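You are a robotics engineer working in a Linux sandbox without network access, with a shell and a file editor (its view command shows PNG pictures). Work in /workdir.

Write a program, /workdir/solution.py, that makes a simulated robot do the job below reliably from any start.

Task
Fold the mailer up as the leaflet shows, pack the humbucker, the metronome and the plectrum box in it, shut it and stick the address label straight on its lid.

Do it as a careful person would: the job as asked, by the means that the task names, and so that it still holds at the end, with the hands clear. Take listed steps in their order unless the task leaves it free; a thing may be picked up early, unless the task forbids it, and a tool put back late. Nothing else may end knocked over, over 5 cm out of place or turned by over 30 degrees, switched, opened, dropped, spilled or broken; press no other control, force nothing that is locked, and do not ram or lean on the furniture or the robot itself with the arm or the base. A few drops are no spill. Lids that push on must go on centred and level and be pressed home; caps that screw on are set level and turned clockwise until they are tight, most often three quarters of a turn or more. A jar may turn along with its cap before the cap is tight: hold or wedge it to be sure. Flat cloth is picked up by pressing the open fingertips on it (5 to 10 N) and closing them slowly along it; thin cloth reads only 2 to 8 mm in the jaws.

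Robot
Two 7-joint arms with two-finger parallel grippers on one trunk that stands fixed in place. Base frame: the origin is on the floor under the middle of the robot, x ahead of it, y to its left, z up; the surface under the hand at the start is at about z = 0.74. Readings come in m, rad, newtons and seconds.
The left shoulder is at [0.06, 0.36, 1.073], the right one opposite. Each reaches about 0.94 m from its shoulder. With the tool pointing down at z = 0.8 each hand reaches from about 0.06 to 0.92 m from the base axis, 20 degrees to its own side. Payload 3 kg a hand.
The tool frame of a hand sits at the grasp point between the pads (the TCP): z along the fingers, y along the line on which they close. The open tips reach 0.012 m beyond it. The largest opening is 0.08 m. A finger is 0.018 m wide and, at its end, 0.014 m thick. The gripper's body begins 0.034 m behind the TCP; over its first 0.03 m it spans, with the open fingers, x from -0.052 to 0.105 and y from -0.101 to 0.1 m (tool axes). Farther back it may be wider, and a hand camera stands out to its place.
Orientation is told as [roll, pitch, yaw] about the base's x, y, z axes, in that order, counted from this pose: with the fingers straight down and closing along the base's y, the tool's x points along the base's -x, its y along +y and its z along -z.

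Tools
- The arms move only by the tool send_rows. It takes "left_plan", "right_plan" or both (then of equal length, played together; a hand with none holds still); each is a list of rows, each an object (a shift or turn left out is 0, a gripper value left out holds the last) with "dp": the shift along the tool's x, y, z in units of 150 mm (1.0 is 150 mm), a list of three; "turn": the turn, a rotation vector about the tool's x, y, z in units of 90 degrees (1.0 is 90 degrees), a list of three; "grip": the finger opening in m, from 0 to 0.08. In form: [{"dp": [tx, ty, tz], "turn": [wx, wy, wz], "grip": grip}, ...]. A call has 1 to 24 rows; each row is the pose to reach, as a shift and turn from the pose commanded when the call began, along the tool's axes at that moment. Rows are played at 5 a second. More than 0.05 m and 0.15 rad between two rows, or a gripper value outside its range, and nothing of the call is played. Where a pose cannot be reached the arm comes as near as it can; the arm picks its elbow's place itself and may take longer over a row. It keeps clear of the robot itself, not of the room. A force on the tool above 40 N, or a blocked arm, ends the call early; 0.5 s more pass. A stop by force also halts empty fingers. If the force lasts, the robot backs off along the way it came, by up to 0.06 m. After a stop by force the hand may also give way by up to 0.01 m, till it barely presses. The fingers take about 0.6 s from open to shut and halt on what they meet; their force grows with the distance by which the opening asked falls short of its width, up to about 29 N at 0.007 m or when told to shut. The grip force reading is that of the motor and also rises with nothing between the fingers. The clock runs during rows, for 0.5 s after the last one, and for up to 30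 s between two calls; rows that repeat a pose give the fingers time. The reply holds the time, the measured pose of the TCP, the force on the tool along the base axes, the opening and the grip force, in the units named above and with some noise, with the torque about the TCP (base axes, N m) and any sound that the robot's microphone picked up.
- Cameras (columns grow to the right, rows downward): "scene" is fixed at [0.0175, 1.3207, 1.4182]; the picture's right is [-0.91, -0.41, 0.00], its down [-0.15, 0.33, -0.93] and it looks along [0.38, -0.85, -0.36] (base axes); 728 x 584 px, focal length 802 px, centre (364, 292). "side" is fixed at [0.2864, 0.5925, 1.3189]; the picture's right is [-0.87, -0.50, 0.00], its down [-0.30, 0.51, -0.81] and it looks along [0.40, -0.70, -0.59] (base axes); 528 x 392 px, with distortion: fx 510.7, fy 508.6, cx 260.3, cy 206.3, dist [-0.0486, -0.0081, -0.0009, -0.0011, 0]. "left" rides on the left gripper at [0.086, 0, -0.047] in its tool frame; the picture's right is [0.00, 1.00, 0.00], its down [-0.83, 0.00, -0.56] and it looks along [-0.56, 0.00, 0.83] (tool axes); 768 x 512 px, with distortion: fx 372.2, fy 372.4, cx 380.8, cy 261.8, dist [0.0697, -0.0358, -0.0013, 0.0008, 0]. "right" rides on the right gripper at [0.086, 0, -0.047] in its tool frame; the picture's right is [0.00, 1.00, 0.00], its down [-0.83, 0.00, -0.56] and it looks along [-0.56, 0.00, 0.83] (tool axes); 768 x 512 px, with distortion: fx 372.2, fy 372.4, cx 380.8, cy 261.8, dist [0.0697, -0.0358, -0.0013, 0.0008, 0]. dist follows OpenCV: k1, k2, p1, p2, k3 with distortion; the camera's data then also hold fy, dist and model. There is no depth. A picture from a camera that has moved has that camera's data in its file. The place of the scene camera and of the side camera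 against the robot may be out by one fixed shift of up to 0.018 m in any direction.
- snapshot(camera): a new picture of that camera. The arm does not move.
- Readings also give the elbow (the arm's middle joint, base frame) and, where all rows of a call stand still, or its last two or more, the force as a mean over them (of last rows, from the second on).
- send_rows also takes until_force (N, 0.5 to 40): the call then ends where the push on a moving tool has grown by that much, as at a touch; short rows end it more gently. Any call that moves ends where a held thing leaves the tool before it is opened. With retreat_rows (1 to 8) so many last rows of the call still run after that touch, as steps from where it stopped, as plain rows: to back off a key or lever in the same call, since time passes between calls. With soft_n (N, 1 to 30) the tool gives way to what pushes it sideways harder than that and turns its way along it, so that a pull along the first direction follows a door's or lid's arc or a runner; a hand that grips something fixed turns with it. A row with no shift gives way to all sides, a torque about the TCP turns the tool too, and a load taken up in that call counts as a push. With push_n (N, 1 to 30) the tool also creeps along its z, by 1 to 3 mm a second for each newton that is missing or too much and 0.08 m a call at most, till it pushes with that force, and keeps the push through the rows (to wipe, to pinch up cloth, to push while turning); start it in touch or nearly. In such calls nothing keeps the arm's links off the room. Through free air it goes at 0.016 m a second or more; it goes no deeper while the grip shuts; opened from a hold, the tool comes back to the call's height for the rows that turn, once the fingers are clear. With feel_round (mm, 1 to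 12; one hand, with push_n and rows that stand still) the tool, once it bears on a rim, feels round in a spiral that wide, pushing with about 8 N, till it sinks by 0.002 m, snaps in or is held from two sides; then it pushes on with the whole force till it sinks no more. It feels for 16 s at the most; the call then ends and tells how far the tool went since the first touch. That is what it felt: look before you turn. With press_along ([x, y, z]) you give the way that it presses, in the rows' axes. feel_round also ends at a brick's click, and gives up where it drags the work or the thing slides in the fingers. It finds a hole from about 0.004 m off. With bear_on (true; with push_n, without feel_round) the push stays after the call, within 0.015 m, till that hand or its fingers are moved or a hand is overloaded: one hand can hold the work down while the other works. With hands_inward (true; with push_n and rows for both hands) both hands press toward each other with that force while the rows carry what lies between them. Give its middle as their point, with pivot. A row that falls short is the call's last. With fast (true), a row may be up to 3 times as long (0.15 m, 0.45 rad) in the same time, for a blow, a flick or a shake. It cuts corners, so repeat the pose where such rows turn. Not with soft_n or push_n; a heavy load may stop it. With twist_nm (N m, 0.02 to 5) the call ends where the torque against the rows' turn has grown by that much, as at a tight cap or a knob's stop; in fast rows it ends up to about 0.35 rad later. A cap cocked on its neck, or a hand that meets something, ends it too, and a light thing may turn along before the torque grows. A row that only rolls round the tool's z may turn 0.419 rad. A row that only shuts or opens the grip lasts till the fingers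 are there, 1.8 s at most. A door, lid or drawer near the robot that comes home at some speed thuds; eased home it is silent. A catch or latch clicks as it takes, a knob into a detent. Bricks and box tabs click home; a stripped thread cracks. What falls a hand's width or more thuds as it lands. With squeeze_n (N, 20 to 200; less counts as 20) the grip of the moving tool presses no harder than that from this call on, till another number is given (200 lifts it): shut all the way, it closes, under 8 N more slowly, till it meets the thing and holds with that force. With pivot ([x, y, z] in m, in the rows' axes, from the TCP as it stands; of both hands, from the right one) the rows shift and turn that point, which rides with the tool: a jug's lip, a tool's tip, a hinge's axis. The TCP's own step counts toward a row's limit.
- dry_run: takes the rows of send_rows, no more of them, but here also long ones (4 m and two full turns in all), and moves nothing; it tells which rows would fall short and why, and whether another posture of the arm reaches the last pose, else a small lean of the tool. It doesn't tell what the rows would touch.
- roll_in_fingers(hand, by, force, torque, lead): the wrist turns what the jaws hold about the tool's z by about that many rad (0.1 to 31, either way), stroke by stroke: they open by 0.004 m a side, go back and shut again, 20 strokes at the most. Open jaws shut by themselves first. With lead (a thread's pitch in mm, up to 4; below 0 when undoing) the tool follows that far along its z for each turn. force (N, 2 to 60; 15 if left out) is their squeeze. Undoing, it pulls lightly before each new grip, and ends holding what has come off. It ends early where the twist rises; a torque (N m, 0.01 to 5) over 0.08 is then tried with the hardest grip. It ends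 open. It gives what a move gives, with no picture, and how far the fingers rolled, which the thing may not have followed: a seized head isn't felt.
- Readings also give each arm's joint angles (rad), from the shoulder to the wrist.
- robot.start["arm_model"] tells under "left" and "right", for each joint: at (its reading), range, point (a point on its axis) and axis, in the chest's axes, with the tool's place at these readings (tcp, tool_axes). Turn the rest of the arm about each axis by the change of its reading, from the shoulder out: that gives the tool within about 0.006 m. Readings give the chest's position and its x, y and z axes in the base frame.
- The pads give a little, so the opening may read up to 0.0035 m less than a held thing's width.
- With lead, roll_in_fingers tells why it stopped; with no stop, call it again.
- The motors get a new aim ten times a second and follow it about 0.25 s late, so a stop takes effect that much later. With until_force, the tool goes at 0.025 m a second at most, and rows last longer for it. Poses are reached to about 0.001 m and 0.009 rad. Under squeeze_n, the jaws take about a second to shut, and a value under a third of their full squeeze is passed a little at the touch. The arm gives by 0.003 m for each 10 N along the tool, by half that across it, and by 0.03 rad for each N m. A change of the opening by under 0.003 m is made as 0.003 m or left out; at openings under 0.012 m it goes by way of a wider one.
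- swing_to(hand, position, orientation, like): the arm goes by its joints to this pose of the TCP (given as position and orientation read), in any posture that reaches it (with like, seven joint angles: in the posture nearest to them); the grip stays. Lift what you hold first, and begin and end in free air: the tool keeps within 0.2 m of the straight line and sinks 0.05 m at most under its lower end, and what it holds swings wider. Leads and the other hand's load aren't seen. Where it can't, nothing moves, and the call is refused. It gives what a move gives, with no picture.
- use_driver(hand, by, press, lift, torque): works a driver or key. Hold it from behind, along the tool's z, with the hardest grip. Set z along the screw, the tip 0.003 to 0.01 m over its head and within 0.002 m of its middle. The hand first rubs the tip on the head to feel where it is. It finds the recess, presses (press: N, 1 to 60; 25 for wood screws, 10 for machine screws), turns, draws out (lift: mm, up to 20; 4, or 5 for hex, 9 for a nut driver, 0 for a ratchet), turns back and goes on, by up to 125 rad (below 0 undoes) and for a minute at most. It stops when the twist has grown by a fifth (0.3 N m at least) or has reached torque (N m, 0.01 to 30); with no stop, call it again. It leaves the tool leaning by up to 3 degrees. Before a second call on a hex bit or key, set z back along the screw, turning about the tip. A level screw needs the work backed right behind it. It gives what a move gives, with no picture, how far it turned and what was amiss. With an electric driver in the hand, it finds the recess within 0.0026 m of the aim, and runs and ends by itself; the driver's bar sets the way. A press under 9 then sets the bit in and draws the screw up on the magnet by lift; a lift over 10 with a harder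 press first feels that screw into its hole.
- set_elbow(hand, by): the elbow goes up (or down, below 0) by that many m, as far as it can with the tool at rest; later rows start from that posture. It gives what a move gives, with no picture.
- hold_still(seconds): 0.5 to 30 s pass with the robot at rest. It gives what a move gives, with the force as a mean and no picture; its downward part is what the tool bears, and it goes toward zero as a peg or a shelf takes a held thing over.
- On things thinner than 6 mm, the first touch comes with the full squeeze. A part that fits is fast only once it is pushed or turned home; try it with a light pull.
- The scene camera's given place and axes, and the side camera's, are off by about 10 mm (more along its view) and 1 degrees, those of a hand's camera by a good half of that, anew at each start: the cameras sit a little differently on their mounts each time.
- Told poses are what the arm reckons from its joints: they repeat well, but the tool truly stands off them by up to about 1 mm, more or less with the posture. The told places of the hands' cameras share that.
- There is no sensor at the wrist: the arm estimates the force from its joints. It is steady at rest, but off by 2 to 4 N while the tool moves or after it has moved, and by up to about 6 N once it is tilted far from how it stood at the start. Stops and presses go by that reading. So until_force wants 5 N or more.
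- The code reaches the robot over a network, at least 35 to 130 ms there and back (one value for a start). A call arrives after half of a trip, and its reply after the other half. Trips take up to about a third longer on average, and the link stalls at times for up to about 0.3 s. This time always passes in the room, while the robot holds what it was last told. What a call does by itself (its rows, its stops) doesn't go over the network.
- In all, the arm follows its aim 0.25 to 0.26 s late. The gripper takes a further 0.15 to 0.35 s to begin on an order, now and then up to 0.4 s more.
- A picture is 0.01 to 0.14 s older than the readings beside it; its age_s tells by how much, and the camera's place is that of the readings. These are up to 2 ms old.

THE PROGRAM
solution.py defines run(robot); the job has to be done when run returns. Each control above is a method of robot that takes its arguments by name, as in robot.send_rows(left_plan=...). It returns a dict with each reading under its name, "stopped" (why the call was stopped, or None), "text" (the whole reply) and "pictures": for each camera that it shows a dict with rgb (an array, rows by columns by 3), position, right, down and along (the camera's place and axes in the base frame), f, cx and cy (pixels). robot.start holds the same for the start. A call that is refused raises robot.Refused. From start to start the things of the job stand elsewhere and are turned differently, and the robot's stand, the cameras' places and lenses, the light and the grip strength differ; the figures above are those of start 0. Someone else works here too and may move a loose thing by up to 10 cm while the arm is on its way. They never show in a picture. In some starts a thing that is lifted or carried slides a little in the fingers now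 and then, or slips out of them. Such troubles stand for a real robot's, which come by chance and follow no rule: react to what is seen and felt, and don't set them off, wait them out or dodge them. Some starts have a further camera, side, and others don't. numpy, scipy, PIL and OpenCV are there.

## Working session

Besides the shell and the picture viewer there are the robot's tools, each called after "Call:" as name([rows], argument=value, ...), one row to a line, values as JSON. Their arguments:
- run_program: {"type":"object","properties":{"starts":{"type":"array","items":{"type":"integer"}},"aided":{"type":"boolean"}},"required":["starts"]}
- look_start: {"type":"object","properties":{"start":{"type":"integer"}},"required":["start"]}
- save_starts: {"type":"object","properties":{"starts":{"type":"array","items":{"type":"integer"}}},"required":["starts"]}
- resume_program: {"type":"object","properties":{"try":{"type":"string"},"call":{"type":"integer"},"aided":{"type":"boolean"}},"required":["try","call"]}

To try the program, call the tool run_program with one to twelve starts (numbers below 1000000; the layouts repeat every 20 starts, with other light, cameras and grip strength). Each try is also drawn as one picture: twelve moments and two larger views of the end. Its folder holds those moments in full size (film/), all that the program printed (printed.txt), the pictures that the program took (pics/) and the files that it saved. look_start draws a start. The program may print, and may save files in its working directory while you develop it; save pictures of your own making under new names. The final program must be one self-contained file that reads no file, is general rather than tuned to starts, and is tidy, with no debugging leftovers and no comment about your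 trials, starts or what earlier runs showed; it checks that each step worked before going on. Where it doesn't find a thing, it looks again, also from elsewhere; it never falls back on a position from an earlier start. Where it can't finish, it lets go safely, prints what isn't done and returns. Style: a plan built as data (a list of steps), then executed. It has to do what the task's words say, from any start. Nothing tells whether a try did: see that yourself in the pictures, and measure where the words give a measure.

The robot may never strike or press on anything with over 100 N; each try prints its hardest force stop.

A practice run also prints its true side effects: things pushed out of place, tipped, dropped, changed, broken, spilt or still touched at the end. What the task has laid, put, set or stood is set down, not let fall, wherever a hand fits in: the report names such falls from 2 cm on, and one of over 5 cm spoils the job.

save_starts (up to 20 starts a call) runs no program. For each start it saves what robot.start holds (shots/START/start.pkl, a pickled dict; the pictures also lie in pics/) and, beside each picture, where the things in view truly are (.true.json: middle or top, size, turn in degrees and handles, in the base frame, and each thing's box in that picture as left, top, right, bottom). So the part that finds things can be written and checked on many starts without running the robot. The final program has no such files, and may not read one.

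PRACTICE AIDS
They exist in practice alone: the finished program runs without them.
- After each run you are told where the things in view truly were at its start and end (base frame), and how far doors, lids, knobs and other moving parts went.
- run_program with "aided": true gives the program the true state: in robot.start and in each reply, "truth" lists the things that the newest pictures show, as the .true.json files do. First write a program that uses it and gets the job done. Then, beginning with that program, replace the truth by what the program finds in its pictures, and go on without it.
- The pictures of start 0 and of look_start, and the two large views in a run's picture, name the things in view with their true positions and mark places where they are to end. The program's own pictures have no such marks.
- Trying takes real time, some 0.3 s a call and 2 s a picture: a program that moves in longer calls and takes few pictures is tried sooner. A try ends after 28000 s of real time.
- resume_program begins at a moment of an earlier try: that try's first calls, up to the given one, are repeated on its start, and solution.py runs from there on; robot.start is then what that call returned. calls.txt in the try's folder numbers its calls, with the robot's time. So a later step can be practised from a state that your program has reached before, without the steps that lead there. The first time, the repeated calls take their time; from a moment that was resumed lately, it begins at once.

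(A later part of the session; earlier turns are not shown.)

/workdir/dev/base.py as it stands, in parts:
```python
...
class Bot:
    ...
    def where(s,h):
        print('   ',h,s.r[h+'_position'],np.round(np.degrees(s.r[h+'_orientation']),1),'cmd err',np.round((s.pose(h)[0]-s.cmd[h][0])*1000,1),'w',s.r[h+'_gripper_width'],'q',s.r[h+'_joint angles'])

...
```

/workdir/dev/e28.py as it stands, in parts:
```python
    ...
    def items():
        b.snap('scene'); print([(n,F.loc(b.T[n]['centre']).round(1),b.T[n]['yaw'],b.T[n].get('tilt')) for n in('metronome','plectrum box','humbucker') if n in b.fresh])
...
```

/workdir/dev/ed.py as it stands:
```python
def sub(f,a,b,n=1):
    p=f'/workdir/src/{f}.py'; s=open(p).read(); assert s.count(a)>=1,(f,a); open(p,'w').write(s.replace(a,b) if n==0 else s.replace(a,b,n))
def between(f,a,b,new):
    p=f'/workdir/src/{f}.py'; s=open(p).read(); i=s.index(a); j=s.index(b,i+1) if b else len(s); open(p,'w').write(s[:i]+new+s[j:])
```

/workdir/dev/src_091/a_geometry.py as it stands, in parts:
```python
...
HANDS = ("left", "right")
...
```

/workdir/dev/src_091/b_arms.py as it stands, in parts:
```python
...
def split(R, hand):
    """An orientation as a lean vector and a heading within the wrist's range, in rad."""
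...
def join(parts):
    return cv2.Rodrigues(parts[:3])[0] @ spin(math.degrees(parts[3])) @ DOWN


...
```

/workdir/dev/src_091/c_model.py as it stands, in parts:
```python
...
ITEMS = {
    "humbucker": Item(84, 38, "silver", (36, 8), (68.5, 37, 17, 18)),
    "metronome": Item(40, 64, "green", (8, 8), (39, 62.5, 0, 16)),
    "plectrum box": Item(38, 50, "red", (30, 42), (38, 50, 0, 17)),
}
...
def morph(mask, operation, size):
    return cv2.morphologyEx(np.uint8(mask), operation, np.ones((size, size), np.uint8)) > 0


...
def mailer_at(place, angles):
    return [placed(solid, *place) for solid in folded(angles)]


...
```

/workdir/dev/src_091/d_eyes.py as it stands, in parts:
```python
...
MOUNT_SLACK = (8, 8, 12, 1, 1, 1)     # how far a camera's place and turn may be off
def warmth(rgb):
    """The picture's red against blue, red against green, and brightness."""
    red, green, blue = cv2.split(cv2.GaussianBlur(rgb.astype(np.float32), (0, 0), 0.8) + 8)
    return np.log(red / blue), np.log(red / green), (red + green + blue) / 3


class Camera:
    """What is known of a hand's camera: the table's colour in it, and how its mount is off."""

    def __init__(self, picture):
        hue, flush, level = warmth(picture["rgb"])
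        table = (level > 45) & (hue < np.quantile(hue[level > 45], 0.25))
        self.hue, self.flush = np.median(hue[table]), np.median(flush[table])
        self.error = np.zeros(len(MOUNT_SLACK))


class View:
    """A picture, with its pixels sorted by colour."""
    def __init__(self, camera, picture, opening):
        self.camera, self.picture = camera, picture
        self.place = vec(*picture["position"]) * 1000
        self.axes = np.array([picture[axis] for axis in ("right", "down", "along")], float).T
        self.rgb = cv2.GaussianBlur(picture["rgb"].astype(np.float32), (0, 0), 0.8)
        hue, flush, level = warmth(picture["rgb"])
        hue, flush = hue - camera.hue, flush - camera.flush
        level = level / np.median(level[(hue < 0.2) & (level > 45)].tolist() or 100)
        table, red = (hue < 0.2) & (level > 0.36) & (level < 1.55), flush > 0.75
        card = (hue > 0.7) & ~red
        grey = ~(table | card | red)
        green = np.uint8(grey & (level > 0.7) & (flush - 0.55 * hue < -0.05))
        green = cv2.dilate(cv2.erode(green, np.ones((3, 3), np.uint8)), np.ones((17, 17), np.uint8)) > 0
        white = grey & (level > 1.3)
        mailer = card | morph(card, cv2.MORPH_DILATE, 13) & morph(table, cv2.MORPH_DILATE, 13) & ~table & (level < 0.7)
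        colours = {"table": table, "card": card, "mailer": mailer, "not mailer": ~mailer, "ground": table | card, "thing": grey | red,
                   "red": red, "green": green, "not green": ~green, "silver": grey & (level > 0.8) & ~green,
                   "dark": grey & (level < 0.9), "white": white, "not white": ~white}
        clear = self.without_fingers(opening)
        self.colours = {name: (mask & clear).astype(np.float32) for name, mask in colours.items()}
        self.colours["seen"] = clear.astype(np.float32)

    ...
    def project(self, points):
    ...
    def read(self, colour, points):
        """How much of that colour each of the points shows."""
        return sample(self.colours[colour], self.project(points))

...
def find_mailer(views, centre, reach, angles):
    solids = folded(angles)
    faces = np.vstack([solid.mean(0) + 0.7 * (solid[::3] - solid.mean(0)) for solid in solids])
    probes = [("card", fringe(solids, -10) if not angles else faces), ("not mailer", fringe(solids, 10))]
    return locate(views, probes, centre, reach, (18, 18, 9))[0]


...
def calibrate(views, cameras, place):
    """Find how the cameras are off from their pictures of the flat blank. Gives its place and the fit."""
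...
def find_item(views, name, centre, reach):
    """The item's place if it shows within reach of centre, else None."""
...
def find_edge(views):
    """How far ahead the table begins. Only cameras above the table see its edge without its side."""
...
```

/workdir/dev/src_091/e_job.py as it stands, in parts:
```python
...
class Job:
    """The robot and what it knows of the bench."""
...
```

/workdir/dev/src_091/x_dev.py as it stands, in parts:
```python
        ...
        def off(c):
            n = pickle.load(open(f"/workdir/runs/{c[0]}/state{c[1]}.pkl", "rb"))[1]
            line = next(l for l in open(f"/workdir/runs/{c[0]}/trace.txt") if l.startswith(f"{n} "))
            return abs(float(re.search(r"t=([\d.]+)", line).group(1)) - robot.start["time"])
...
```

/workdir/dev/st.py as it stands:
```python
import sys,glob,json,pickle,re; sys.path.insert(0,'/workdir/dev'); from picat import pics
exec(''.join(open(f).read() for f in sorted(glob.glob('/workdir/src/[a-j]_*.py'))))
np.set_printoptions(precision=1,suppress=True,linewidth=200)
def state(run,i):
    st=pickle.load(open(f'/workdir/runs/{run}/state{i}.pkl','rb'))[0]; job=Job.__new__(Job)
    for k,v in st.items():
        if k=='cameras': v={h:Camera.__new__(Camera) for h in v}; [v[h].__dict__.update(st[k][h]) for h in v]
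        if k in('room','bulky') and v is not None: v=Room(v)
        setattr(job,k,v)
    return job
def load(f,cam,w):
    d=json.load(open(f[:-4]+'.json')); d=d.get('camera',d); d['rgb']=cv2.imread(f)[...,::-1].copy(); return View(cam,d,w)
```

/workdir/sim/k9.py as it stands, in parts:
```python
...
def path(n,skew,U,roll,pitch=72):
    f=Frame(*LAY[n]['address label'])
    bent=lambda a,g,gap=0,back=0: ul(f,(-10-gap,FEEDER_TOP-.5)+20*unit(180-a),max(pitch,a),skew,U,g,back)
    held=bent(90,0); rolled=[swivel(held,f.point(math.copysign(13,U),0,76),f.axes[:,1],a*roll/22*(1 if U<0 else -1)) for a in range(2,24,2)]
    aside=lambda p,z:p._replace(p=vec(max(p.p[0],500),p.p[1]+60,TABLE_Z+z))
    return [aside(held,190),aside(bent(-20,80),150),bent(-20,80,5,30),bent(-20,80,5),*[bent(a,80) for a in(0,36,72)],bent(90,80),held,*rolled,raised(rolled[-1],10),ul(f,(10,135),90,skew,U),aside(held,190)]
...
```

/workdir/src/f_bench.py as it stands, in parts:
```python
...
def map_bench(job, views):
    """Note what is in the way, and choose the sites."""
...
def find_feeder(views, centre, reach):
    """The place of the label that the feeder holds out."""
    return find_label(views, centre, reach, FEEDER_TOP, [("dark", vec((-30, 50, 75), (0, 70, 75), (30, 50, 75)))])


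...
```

View /tmp/m.png

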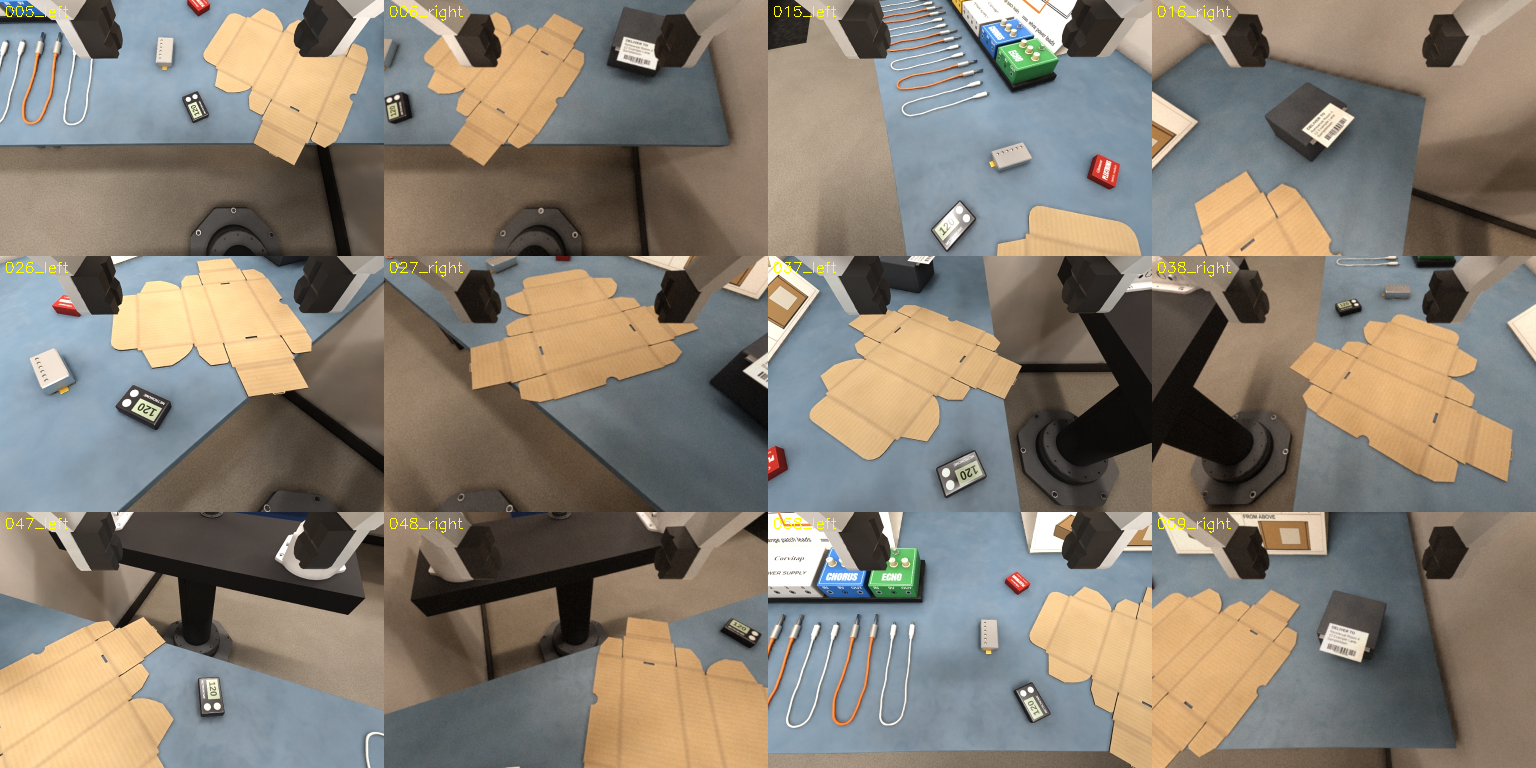

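View /workdir/runs/092_start243/film.png

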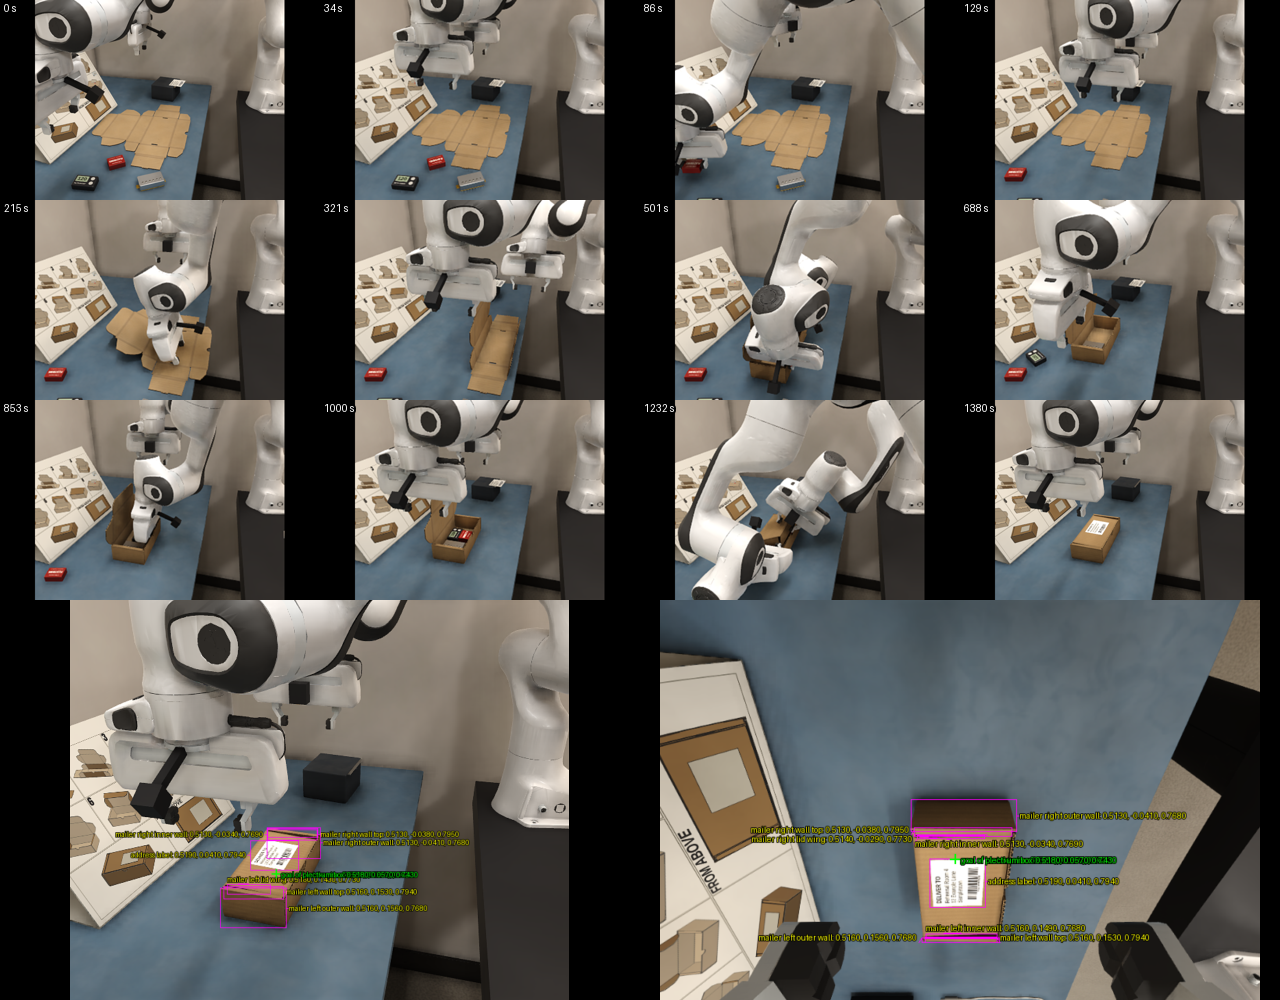

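```bash
cd /workdir; cat > /tmp/s240.py <<'EOF'
exec(open('dev/st.py').read())
import time
run=sys.argv[1]
fs=sorted(glob.glob(f'runs/{run}/pics/*_left.png')+glob.glob(f'runs/{run}/pics/*_right.png'))[2:12]
def pic(f):
    d=json.load(open(f[:-4]+'.json')); d=d.get('camera',d); d['rgb']=cv2.imread(f)[...,::-1].copy(); return d
cams=[Camera(pic(f)) for f in fs[:2]]
views=[View(cams[i%2],pic(f),80) for i,f in enumerate(fs)]
print([(c.hue,c.flush) for c in cams])
place=find_mailer(views[:2]+views[-4:-2],(520,-30,0),(240,250,180),{})
place,share=calibrate(views,cams,place); print(place,share,[c.error for c in cams])
out=[]
for v in views:
    hue,flush,level=warmth(v.picture['rgb']); hue-=v.camera.hue
    m=np.zeros(hue.shape,np.uint8)
    for s in mailer_at(place,{}): cv2.fillConvexPoly(m,cv2.convexHull(np.int32(v.project(s))),1)
    m=morph(m,cv2.MORPH_ERODE,9)&(v.colours['seen']>0)
    print(np.round(np.quantile(hue[m],(.05,.5,.95)),2).tolist(),'card share %.2f'%v.colours['card'][m].mean(), v.picture['rgb'][m].mean(0))
    out.append(np.uint8(np.dstack([v.colours['table'],v.colours['thing'],v.colours['card']])*255)[::2,::2])
cv2.imwrite('/tmp/m.png',np.vstack([np.hstack(out[::2]),np.hstack(out[1::2])]))
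EOF
python /tmp/s240.py 092_start240; ls dev; ls shots | wc -l
```

```text
[(np.float32(-0.2181011), np.float32(-0.12893355)), (np.float32(-0.117159575), np.float32(-0.0805995))]
[603.8 -68.  -30.6] 0.38991097922848666 [array([ 7.1,  0.7, 11.8, -0.3,  0.1,  0.4]), array([-0.6,  2.6,  0.6, -0.4,  0. ,  0.1])]
[0.65, 0.7, 0.74] card share 0.55 [236.4 196.8 144.1]
[0.68, 0.7, 0.74] card share 0.58 [218.1 171.3 117.7]
[0.68, 0.7, 0.72] card share 0.57 [227.  188.2 136.9]
[0.68, 0.7, 0.73] card share 0.53 [237.7 187.3 129.7]
[0.6, 0.66, 0.73] card share 0.26 [250.9 217.  158.3]
[0.67, 0.7, 0.74] card share 0.57 [207.  162.5 111.7]
[0.69, 0.71, 0.74] card share 0.76 [224.1 185.  133.9]
[0.68, 0.71, 0.75] card share 0.68 [217.2 170.2 116.6]
[0.68, 0.72, 0.75] card share 0.76 [244.4 202.  145.6]
[0.69, 0.72, 0.77] card share 0.79 [207.9 162.3 110.5]
_exp.py
base.py
camutil.py
click_exp.py
clr.py
col.py
e1.py
e10.py
e11.py
e12.py
e13.py
e14.py
e15.py
e16.py
e17.py
e18.py
e19.py
e2.py
e20.py
e21.py
e22.py
e23.py
e24.py
e25.py
e26.py
e27.py
e28.py
e29.py
e3.py
e30.py
e31.py
e32.py
e33.py
e34.py
e35.py
e36.py
e37.py
e4.py
e5.py
e6.py
e7.py
e8.py
e9.py
e90.py
ed.py
elb.py
geomfit.py
inhand.py
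lay.py
lay2.py
lp.py
maps.py
mont.py
p1.py
p2.py
p3.py
p4.py
p5.py
p6.py
picat.py
pv.py
r1.py
remap.py
roll_old.py
src_063
src_066
src_067
src_073
src_074
src_075
src_076
src_078
src_084
src_091
st.py
steps.py
sw.py
who.py
20
```

View /tmp/m.png

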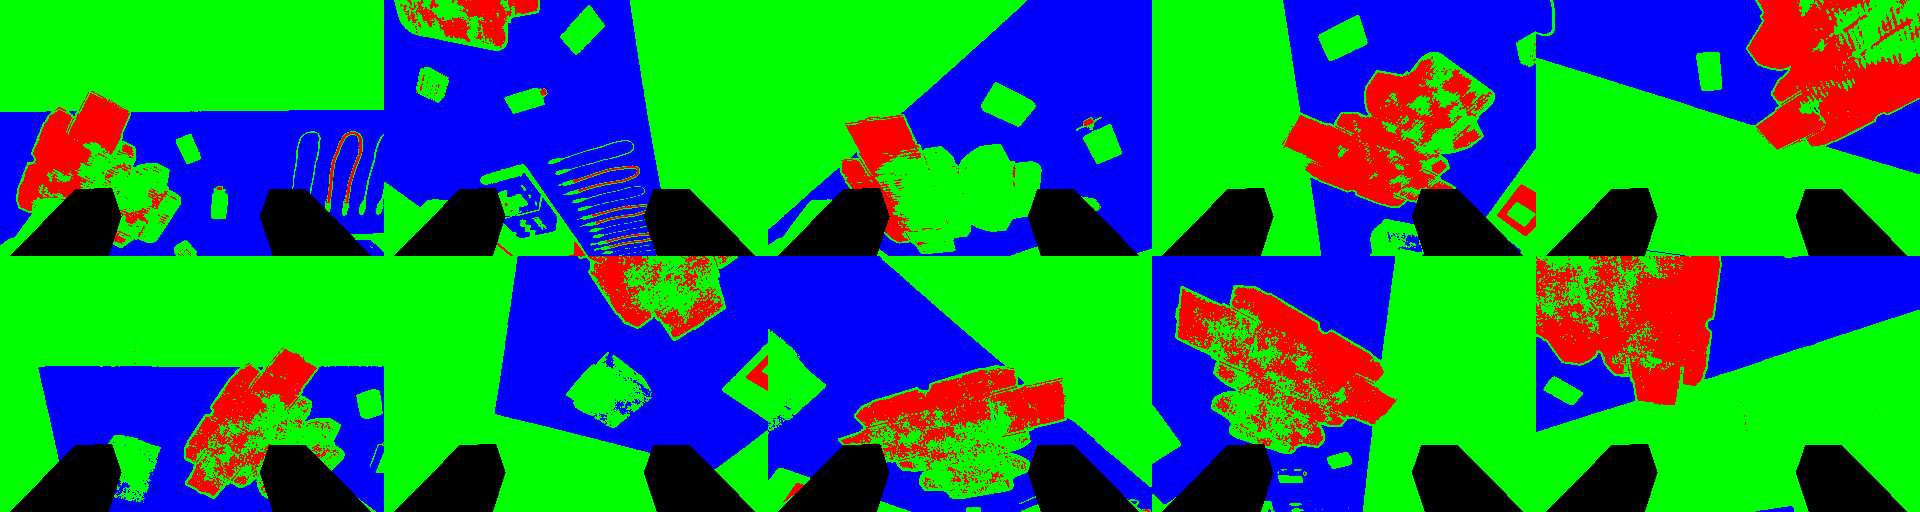

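```bash
cd /workdir; cat > /tmp/gap.py <<'EOF'
exec(open('dev/st.py').read())
import os
def pic(f):
    d=json.load(open(f[:-4]+'.json')); d=d.get('camera',d); d['rgb']=cv2.imread(f)[...,::-1].copy(); return d
seen=set()
for run in sorted(glob.glob('runs/*_start*'),reverse=True):
    n=int(run.split('start')[1])
    if n in seen or not os.path.exists(run+'/state1.pkl') or not os.path.exists(run+'/state0.pkl'): continue
    fs=sorted(glob.glob(f'{run}/pics/*_left.png')+glob.glob(f'{run}/pics/*_right.png'))[2:12]
    if len(fs)<10: continue
    try: job=state(run[5:],1)
    except Exception as e: continue
    seen.add(n); row=[]
    for f,h in zip(fs[:2],HANDS):
        p=pic(f); cam=job.cameras[h]; v=View(cam,p,80)
        hue,flush,level=warmth(p['rgb']); hue-=cam.hue; flush-=cam.flush
        m=np.zeros(hue.shape,np.uint8)
        for s in mailer_at(job.place,{}): cv2.fillConvexPoly(m,cv2.convexHull(np.int32(v.project(s))),1)
        m=morph(m,cv2.MORPH_ERODE,9)&(v.colours['seen']>0)
        fl=(v.colours['thing']>0)&(level>45); fl[300:]=0
        row.append(f"tab {cam.hue:.2f} card {np.median(hue[m]):.2f} q05 {np.quantile(hue[m],.05):.2f} fl {np.median(flush[m]):.2f} area {m.mean():.2f} est {np.quantile(hue[level>45],.97):.2f} floor {np.median(hue[fl]):.2f} {np.quantile(hue[fl],.95):.2f}")
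    print(run[5:].ljust(13),' | '.join(row))
EOF
python /tmp/gap.py
```

```text
092_start244  tab -0.24 card 0.81 q05 0.76 fl 0.36 area 0.14 est 0.84 floor 0.50 0.58 | tab -0.22 card 0.78 q05 0.74 fl 0.35 area 0.14 est 0.81 floor 0.49 0.56
092_start243  tab -0.26 card 0.82 q05 0.78 fl 0.38 area 0.17 est 0.85 floor 0.48 0.55 | tab -0.22 card 0.82 q05 0.78 fl 0.38 area 0.18 est 0.86 floor 0.46 0.55
092_start241  tab -0.27 card 0.77 q05 0.73 fl 0.35 area 0.14 est 0.79 floor 0.49 0.59 | tab -0.28 card 0.76 q05 0.73 fl 0.35 area 0.13 est 0.78 floor 0.48 0.59
091_start239  tab -0.40 card 0.83 q05 0.81 fl 0.39 area 0.19 est 0.87 floor 0.51 0.69 | tab -0.35 card 0.81 q05 0.78 fl 0.38 area 0.21 est 0.84 floor 0.43 0.54
091_start238  tab -0.18 card 0.83 q05 0.79 fl 0.37 area 0.20 est 0.87 floor 0.45 1.35 | tab -0.16 card 0.82 q05 0.78 fl 0.37 area 0.20 est 0.86 floor 0.43 0.56
091_start237  tab -0.20 card 0.75 q05 0.71 fl 0.34 area 0.10 est 0.78 floor 0.48 0.59 | tab -0.21 card 0.73 q05 0.70 fl 0.33 area 0.13 est 0.75 floor 0.46 0.56
091_start235  tab -0.23 card 0.80 q05 0.76 fl 0.37 area 0.17 est 0.85 floor 0.47 0.65 | tab -0.22 card 0.81 q05 0.76 fl 0.37 area 0.21 est 0.87 floor 0.43 0.55
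091_start234  tab -0.26 card 0.73 q05 0.71 fl 0.33 area 0.11 est 0.75 floor 0.48 0.54 | tab -0.18 card 0.73 q05 0.70 fl 0.33 area 0.12 est 0.74 floor 0.47 0.54
091_start233  tab -0.34 card 0.82 q05 0.78 fl 0.38 area 0.14 est 0.85 floor 0.50 0.56 | tab -0.21 card 0.76 q05 0.73 fl 0.35 area 0.16 est 0.80 floor 0.45 0.50
091_start232  tab -0.19 card 0.80 q05 0.76 fl 0.36 area 0.17 est 0.84 floor 0.49 0.57 | tab -0.16 card 0.79 q05 0.75 fl 0.35 area 0.18 est 0.84 floor 0.49 0.55
091_start231  tab -0.29 card 0.84 q05 0.81 fl 0.38 area 0.20 est 0.88 floor 0.49 1.39 | tab -0.21 card 0.82 q05 0.78 fl 0.38 area 0.21 est 0.86 floor 0.44 0.57
091_start229  tab -0.21 card 0.76 q05 0.71 fl 0.34 area 0.18 est 0.79 floor 0.46 0.52 | tab -0.25 card 0.75 q05 0.71 fl 0.34 area 0.19 est 0.78 floor 0.46 0.51
091_start227  tab -0.31 card 0.78 q05 0.75 fl 0.36 area 0.14 est 0.82 floor 0.46 0.55 | tab -0.32 card 0.79 q05 0.75 fl 0.37 area 0.18 est 0.85 floor 0.46 0.55
091_start224  tab -0.36 card 0.83 q05 0.80 fl 0.39 area 0.15 est 0.86 floor 0.50 0.57 | tab -0.44 card 0.83 q05 0.79 fl 0.39 area 0.14 est 0.85 floor 0.49 0.55
091_start222  tab -0.20 card 0.78 q05 0.74 fl 0.34 area 0.17 est 0.82 floor 0.47 0.56 | tab -0.12 card 0.76 q05 0.71 fl 0.33 area 0.18 est 0.80 floor 0.47 0.57
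084_start216  tab -0.19 card 0.77 q05 0.73 fl 0.35 area 0.17 est 0.81 floor 0.49 0.58 | tab -0.17 card 0.76 q05 0.73 fl 0.35 area 0.18 est 0.80 floor 0.48 0.58
084_start210  tab -0.21 card 0.78 q05 0.75 fl 0.36 area 0.14 est 0.81 floor 0.48 0.53 | tab -0.21 card 0.76 q05 0.73 fl 0.35 area 0.14 est 0.78 floor 0.45 0.52
084_start208  tab -0.29 card 0.79 q05 0.76 fl 0.36 area 0.11 est 0.81 floor 0.48 0.58 | tab -0.34 card 0.77 q05 0.74 fl 0.36 area 0.12 est 0.79 floor 0.47 0.57
084_start206  tab -0.22 card 0.84 q05 0.78 fl 0.38 area 0.16 est 0.89 floor 0.52 0.59 | tab -0.19 card 0.81 q05 0.75 fl 0.37 area 0.16 est 0.85 floor 0.49 0.56
084_start205  tab -0.30 card 0.82 q05 0.78 fl 0.38 area 0.14 est 0.90 floor 0.46 1.50 | tab -0.28 card 0.82 q05 0.77 fl 0.38 area 0.19 est 0.91 floor 0.33 0.65
084_start203  tab -0.20 card 0.81 q05 0.77 fl 0.37 area 0.17 est 0.85 floor 0.48 0.56 | tab -0.22 card 0.79 q05 0.75 fl 0.36 area 0.18 est 0.83 floor 0.47 0.53
084_start201  tab -0.20 card 0.79 q05 0.75 fl 0.36 area 0.15 est 0.81 floor 0.51 0.63 | tab -0.21 card 0.78 q05 0.74 fl 0.35 area 0.15 est 0.80 floor 0.50 0.62
084_start200  tab -0.23 card 0.80 q05 0.77 fl 0.36 area 0.14 est 0.82 floor 0.50 0.59 | tab -0.22 card 0.78 q05 0.75 fl 0.36 area 0.11 est 0.80 floor 0.48 0.57
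078_start138  tab -0.35 card 0.83 q05 0.80 fl 0.39 area 0.21 est 0.88 floor 0.42 1.45 | tab -0.39 card 0.82 q05 0.78 fl 0.39 area 0.20 est 0.86 floor 0.44 0.53
078_start132  tab -0.10 card 0.79 q05 0.75 fl 0.35 area 0.16 est 0.83 floor 0.48 0.55 | tab -0.16 card 0.77 q05 0.72 fl 0.34 area 0.19 est 0.82 floor 0.47 0.55
078_start117  tab -0.18 card 0.80 q05 0.76 fl 0.36 area 0.11 est 0.83 floor 0.50 0.61 | tab -0.18 card 0.77 q05 0.73 fl 0.34 area 0.14 est 0.80 floor 0.47 0.57
078_start116  tab -0.30 card 0.80 q05 0.76 fl 0.37 area 0.17 est 0.83 floor 0.47 0.55 | tab -0.27 card 0.78 q05 0.74 fl 0.36 area 0.17 est 0.81 floor 0.46 0.53
078_start111  tab -0.37 card 0.83 q05 0.80 fl 0.39 area 0.20 est 0.87 floor 0.50 1.37 | tab -0.38 card 0.81 q05 0.78 fl 0.38 area 0.21 est 0.84 floor 0.46 0.57
078_start105  tab -0.30 card 0.83 q05 0.80 fl 0.38 area 0.13 est 0.88 floor 0.40 1.55 | tab -0.24 card 0.81 q05 0.77 fl 0.37 area 0.17 est 0.89 floor 0.47 0.64
078_start102  tab -0.09 card 0.77 q05 0.73 fl 0.34 area 0.18 est 0.82 floor 0.46 0.56 | tab -0.16 card 0.76 q05 0.72 fl 0.34 area 0.19 est 0.80 floor 0.47 0.55
078_start101  tab -0.26 card 0.78 q05 0.74 fl 0.36 area 0.14 est 0.81 floor 0.48 0.59 | tab -0.28 card 0.76 q05 0.73 fl 0.35 area 0.14 est 0.79 floor 0.46 0.58
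077_start113  tab -0.14 card 0.81 q05 0.77 fl 0.36 area 0.14 est 0.85 floor 0.50 0.58 | tab -0.23 card 0.78 q05 0.74 fl 0.35 area 0.14 est 0.81 floor 0.48 0.54
076_start119  tab -0.37 card 0.79 q05 0.76 fl 0.36 area 0.20 est 0.83 floor 0.47 0.69 | tab -0.17 card 0.77 q05 0.74 fl 0.35 area 0.20 est 0.81 floor 0.42 0.57
076_start114  tab -0.34 card 0.82 q05 0.79 fl 0.38 area 0.11 est 0.84 floor 0.52 0.63 | tab -0.26 card 0.80 q05 0.77 fl 0.37 area 0.13 est 0.82 floor 0.49 0.61
076_start109  tab -0.26 card 0.81 q05 0.76 fl 0.37 area 0.19 est 0.85 floor 0.49 0.54 | tab -0.21 card 0.79 q05 0.75 fl 0.36 area 0.19 est 0.82 floor 0.47 0.52
075_start118  tab -0.30 card 0.82 q05 0.79 fl 0.39 area 0.19 est 0.87 floor 0.49 1.36 | tab -0.28 card 0.81 q05 0.77 fl 0.38 area 0.20 est 0.85 floor 0.44 0.53
075_start115  tab -0.27 card 0.81 q05 0.77 fl 0.37 area 0.17 est 0.86 floor 0.42 0.69 | tab -0.13 card 0.81 q05 0.76 fl 0.36 area 0.21 est 0.86 floor 0.41 0.57
075_start112  tab -0.34 card 0.79 q05 0.75 fl 0.36 area 0.17 est 0.82 floor 0.46 0.53 | tab -0.27 card 0.78 q05 0.74 fl 0.36 area 0.18 est 0.83 floor 0.46 0.53
075_start108  tab -0.23 card 0.83 q05 0.79 fl 0.37 area 0.11 est 0.85 floor 0.52 0.59 | tab -0.15 card 0.79 q05 0.76 fl 0.35 area 0.12 est 0.81 floor 0.49 0.57
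075_start107  tab -0.14 card 0.80 q05 0.76 fl 0.36 area 0.15 est 0.84 floor 0.46 0.55 | tab -0.29 card 0.79 q05 0.75 fl 0.36 area 0.18 est 0.84 floor 0.46 0.53
075_start106  tab -0.25 card 0.80 q05 0.75 fl 0.37 area 0.17 est 0.84 floor 0.48 0.53 | tab -0.29 card 0.78 q05 0.73 fl 0.36 area 0.15 est 0.82 floor 0.46 0.51
075_start104  tab -0.35 card 0.79 q05 0.75 fl 0.36 area 0.14 est 0.82 floor 0.48 0.56 | tab -0.22 card 0.77 q05 0.74 fl 0.35 area 0.14 est 0.80 floor 0.48 0.55
075_start100  tab -0.22 card 0.76 q05 0.74 fl 0.34 area 0.13 est 0.79 floor 0.49 0.56 | tab -0.12 card 0.76 q05 0.72 fl 0.34 area 0.11 est 0.78 floor 0.48 0.56
074_start71   tab -0.24 card 0.79 q05 0.76 fl 0.36 area 0.22 est 0.83 floor 0.47 1.30 | tab -0.19 card 0.78 q05 0.75 fl 0.36 area 0.22 est 0.82 floor 0.44 0.61
074_start50   tab -0.23 card 0.79 q05 0.75 fl 0.36 area 0.12 est 0.81 floor 0.48 0.54 | tab -0.13 card 0.77 q05 0.73 fl 0.35 area 0.13 est 0.78 floor 0.46 0.52
074_start43   tab -0.31 card 0.84 q05 0.80 fl 0.38 area 0.17 est 0.88 floor 0.48 0.60 | tab -0.23 card 0.82 q05 0.79 fl 0.37 area 0.19 est 0.86 floor 0.45 0.53
074_start38   tab -0.23 card 0.80 q05 0.77 fl 0.37 area 0.19 est 0.85 floor 0.46 1.30 | tab -0.19 card 0.79 q05 0.75 fl 0.36 area 0.23 est 0.83 floor 0.38 0.55
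074_start36   tab -0.32 card 0.82 q05 0.79 fl 0.38 area 0.17 est 0.85 floor 0.47 0.57 | tab -0.28 card 0.80 q05 0.76 fl 0.38 area 0.18 est 0.83 floor 0.45 0.54
074_start29   tab -0.32 card 0.81 q05 0.76 fl 0.38 area 0.19 est 0.85 floor 0.48 0.53 | tab -0.30 card 0.80 q05 0.75 fl 0.37 area 0.19 est 0.83 floor 0.46 0.51
074_start27   tab -0.29 card 0.86 q05 0.82 fl 0.39 area 0.15 est 0.90 floor 0.50 0.58 | tab -0.28 card 0.85 q05 0.80 fl 0.39 area 0.17 est 0.90 floor 0.49 0.55
074_start21   tab -0.22 card 0.80 q05 0.77 fl 0.36 area 0.14 est 0.83 floor 0.52 0.61 | tab -0.22 card 0.78 q05 0.75 fl 0.35 area 0.17 est 0.81 floor 0.50 0.61
067_start94   tab -0.18 card 0.75 q05 0.73 fl 0.34 area 0.12 est 0.77 floor 0.49 0.60 | tab -0.19 card 0.73 q05 0.70 fl 0.33 area 0.12 est 0.74 floor 0.47 0.57
067_start22   tab -0.16 card 0.81 q05 0.77 fl 0.36 area 0.18 est 0.85 floor 0.48 0.58 | tab -0.14 card 0.79 q05 0.75 fl 0.36 area 0.18 est 0.83 floor 0.49 0.58
066_start9    tab -0.31 card 0.81 q05 0.76 fl 0.37 area 0.19 est 0.85 floor 0.48 0.54 | tab -0.10 card 0.74 q05 0.67 fl 0.32 area 0.18 est 0.81 floor 0.46 0.68
066_start7    tab -0.24 card 0.79 q05 0.75 fl 0.36 area 0.14 est 0.83 floor 0.47 0.58 | tab -0.22 card 0.79 q05 0.74 fl 0.36 area 0.17 est 0.84 floor 0.47 0.56
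066_start5    tab -0.19 card 0.87 q05 0.84 fl 0.39 area 0.14 est 0.94 floor 0.53 1.57 | tab -0.18 card 0.85 q05 0.81 fl 0.38 area 0.19 est 0.92 floor 0.33 0.67
066_start16   tab -0.16 card 0.84 q05 0.80 fl 0.37 area 0.17 est 0.87 floor 0.51 0.57 | tab -0.13 card 0.81 q05 0.77 fl 0.36 area 0.18 est 0.84 floor 0.49 0.54
063_start1    tab -0.33 card 0.77 q05 0.74 fl 0.35 area 0.14 est 0.80 floor 0.47 0.55 | tab -0.29 card 0.77 q05 0.74 fl 0.36 area 0.12 est 0.79 floor 0.47 0.55
062_start8    tab -0.16 card 0.80 q05 0.77 fl 0.36 area 0.12 est 0.83 floor 0.50 0.58 | tab -0.13 card 0.78 q05 0.74 fl 0.35 area 0.12 est 0.80 floor 0.48 0.55
062_start13   tab -0.24 card 0.83 q05 0.79 fl 0.37 area 0.15 est 0.86 floor 0.53 0.56 | tab -0.16 card 0.78 q05 0.75 fl 0.36 area 0.15 est 0.82 floor 0.47 0.51
```

```bash
cd /workdir; cp -r src dev/src_092; cat > /tmp/e2.py <<'EOF'
exec(open('dev/ed.py').read())
sub('d_eyes','''    """What is known of a hand's camera: the table's colour in it, and how its mount is off."""''',
'''    """What is known of a hand's camera: the table's colour in it, how pale it shows the card, and how its mount is off."""''')
sub('d_eyes','''        self.error = np.zeros(len(MOUNT_SLACK))
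''','''        self.gain = np.clip(0.83 / (np.quantile(hue[level > 45], 0.97) - self.hue), 1, 1.3)
        self.error = np.zeros(len(MOUNT_SLACK))
''')
sub('d_eyes','hue, flush = hue - camera.hue, flush - camera.flush','hue, flush = camera.gain * (hue - camera.hue), camera.gain * (flush - camera.flush)')
sub('d_eyes','card = (hue > 0.7) & ~red','card = (hue > np.where(self.rgb[..., 0] > 250, 0.62, 0.7)) & ~red      # overexposed card loses some of its red')
EOF
python /tmp/e2.py; python /tmp/s240.py 092_start240
cat > /tmp/surv.py <<'EOF'
import sys,os
src=sys.argv[1]
exec(open('dev/st.py').read().replace('/workdir/src/',f'/workdir/{src}/'))
def pic(f):
    d=json.load(open(f[:-4]+'.json')); d=d.get('camera',d); d['rgb']=cv2.imread(f)[...,::-1].copy(); return d
for run in sys.argv[2:]:
    fs=sorted(glob.glob(f'runs/{run}/pics/*_left.png')+glob.glob(f'runs/{run}/pics/*_right.png'))[2:12]
    job=Job.__new__(Job); job.sites={}
    cams=[Camera(pic(f)) for f in fs[:2]]
    views=[View(cams[i%2],pic(f),80) for i,f in enumerate(fs)]
    place=find_mailer(views[:2]+views[-4:-2],(520,-30,0),(240,250,180),{})
    job.place,share=calibrate(views,cams,place)
    job.items={name: find_item(views[::2], name, (560, 200), (320, 260)) for name in ITEMS}
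    job.label=find_feeder(views[1::2], (520, -360, -90), (260, 200, 90)); job.edge=find_edge(views)
    try: map_bench(job,views)
    except Exception as e: print('ERR',e)
    print(run,[round(float(getattr(c,'gain',1)),2) for c in cams],job.place,round(share,2),*job.items.values(),job.label,job.edge,*[s[:2] for s in job.sites.values()],flush=True)
EOF
R="092_start240 091_start237 091_start234 067_start94 066_start9 091_start229 075_start100 092_start241"
(python /tmp/surv.py dev/src_092 $R > /tmp/a.txt 2>&1 &); python /tmp/surv.py src $R > /tmp/b.txt 2>&1; sleep 8; paste -d'\n' /tmp/a.txt /tmp/b.txt
```

```text
[(np.float32(-0.2181011), np.float32(-0.12893355)), (np.float32(-0.117159575), np.float32(-0.0805995))]
[603.6 -68.  -30.6] 0.784651992861392 [array([ 7. ,  0.7, 12.6, -0.3,  0.1,  0.5]), array([ 0.3,  2.7,  1.4, -0.3, -0. ,  0. ])]
[0.65, 0.7, 0.74] card share 0.95 [236.4 196.9 144.2]
[0.68, 0.7, 0.74] card share 0.99 [218.  171.2 117.7]
[0.68, 0.7, 0.72] card share 1.00 [227.  188.2 136.9]
[0.68, 0.7, 0.73] card share 0.98 [237.5 187.1 129.6]
[0.6, 0.66, 0.73] card share 1.00 [250.9 217.  158.3]
[0.67, 0.7, 0.74] card share 0.99 [207.  162.5 111.7]
[0.69, 0.71, 0.74] card share 1.00 [224.1 184.9 133.9]
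[0.68, 0.71, 0.75] card share 1.00 [217.2 170.2 116.7]
[0.68, 0.72, 0.75] card share 1.00 [244.3 202.  145.6]
[0.69, 0.72, 0.77] card share 1.00 [207.8 162.3 110.5]
092_start240 [1.0, 1.0] [603.8 -68.  -30.6] 0.39 [671.9 275.4  -2.4] [528.4 203.3 -67.1] [818.1 192.1 -54.4] [ 626.8 -328.9 -107. ] 448.5 [523.5  40. ] [520.  10.] [520. 120.] [520.  60.]
092_start240 [1.14, 1.15] [603.6 -68.  -30.6] 0.78 [671.6 274.8  -2.5] [528.1 202.9 -67. ] [817.5 191.9 -54.4] [ 626.8 -328.1 -106.8] 449.0 [524.  40.] [520.  10.] [520. 120.] [520.  60.]
091_start237 [1.0, 1.0] [646.7 -36.  134.3] 0.76 [681.8 311.7  30.4] [712.1 179.1   1.7] [616.2 186.5  56.6] [ 606.6 -365.1 -114.2] 449.5 [524.5  40. ] [520.  10.] [520. 120.] [520.  60.]
091_start237 [1.06, 1.1] [646.7 -36.  134.3] 0.81 [681.7 311.6  30.4] [712.  179.    1.7] [616.1 186.4  56.5] [ 606.5 -365.1 -114.3] 450.0 [525.  40.] [520.  10.] [520. 120.] [520.  60.]
091_start234 [1.0, 1.0] [583.8 -29.9 -86.4] 0.91 [740.2 330.1  18.8] [613.2 270.9  44.3] [704.8 206.4  71. ] [ 590.4 -384.6 -106.7] 449.5 [524.5  40. ] [520.  10.] [520. 120.] [520.  60.]
091_start234 [1.11, 1.12] [583.8 -29.8 -86.4] 0.94 [740.1 330.   18.8] [613.2 270.9  44.3] [704.7 206.4  71. ] [ 590.4 -384.6 -106.7] 449.5 [524.5  40. ] [520.  10.] [520. 120.] [520.  60.]
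067_start94 [1.0, 1.0] [583.7 -28.8 -86.3] 0.91 [739.7 331.9  18.2] [612.6 272.5  44.2] [704.4 207.7  71.2] [ 591.2 -382.9 -106.6] 449.5 [524.5  40. ] [520.  10.] [520. 120.] [520.  60.]
067_start94 [1.08, 1.12] [583.6 -28.8 -86.4] 0.93 [739.6 331.8  18.2] [612.6 272.4  44.3] [704.3 207.6  71.2] [ 591.2 -382.8 -106.6] 449.5 [524.5  40. ] [520.  10.] [520. 120.] [520.  60.]
066_start9 [1.0, 1.0] [509.6 -59.9  40.4] 0.6 [525.7 280.1 -17.3] [416.3 270.  -60.8] [742.9 318.3 -70.5] [ 630.  -320.8  -90.1] 350.5 [425.5  40. ] [510.  10.] [510. 120.] [510.  60.]
066_start9 [1.0, 1.03] [509.6 -59.9  40.4] 0.7 [525.7 280.1 -17.3] [416.4 270.  -60.7] [743.  318.3 -70.5] [ 630.2 -320.8  -90.2] 350.0 [425.  40.] [510.  10.] [510. 120.] [510.  60.]
091_start229 [1.0, 1.0] [509.1 -60.9  40.6] 0.69 [524.5 279.1 -17.2] [415.8 268.5 -61. ] [741.  317.6 -70.5] [ 630.9 -321.3  -90.2] 349.0 [424.  40.] [510.  10.] [510. 120.] [510.  60.]
091_start229 [1.05, 1.06] [509.2 -60.8  40.6] 0.72 [524.5 279.2 -17.2] [415.8 268.5 -61. ] [740.8 317.7 -70.5] [ 630.8 -321.2  -90.2] 349.0 [424.  40.] [510.  10.] [510. 120.] [510.  60.]
075_start100 [1.0, 1.0] [604.3 -69.  -30.5] 0.79 [671.2 274.2  -2.3] [528.8 202.1 -66.8] [817.6 191.5 -53.9] [ 628.7 -329.6 -106.8] 449.0 [524.  40.] [520.  10.] [520. 120.] [520.  60.]
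075_start100 [1.05, 1.07] [604.3 -69.  -30.5] 0.79 [671.2 274.2  -2.3] [528.8 202.1 -66.8] [817.6 191.5 -53.8] [ 628.6 -329.5 -106.7] 449.5 [524.5  40. ] [520.  10.] [520. 120.] [520.  60.]
092_start241 [1.0, 1.0] [521.4 -17.6 -91.5] 0.73 [587.1 333.8 -54.4] [634.8 217.9 -64.2] [736.9 342.6  51. ] [ 646.7 -329.5 -109. ] 450.5 [525.5  40. ] [520.  10.] [520. 120.] [520.  60.]
092_start241 [1.05, 1.07] [521.4 -17.6 -91.5] 0.73 [587.  333.7 -54.4] [634.7 217.9 -64.2] [736.8 342.6  50.9] [ 646.7 -329.5 -108.9] 450.5 [525.5  40. ] [520.  10.] [520. 120.] [520.  60.]
```

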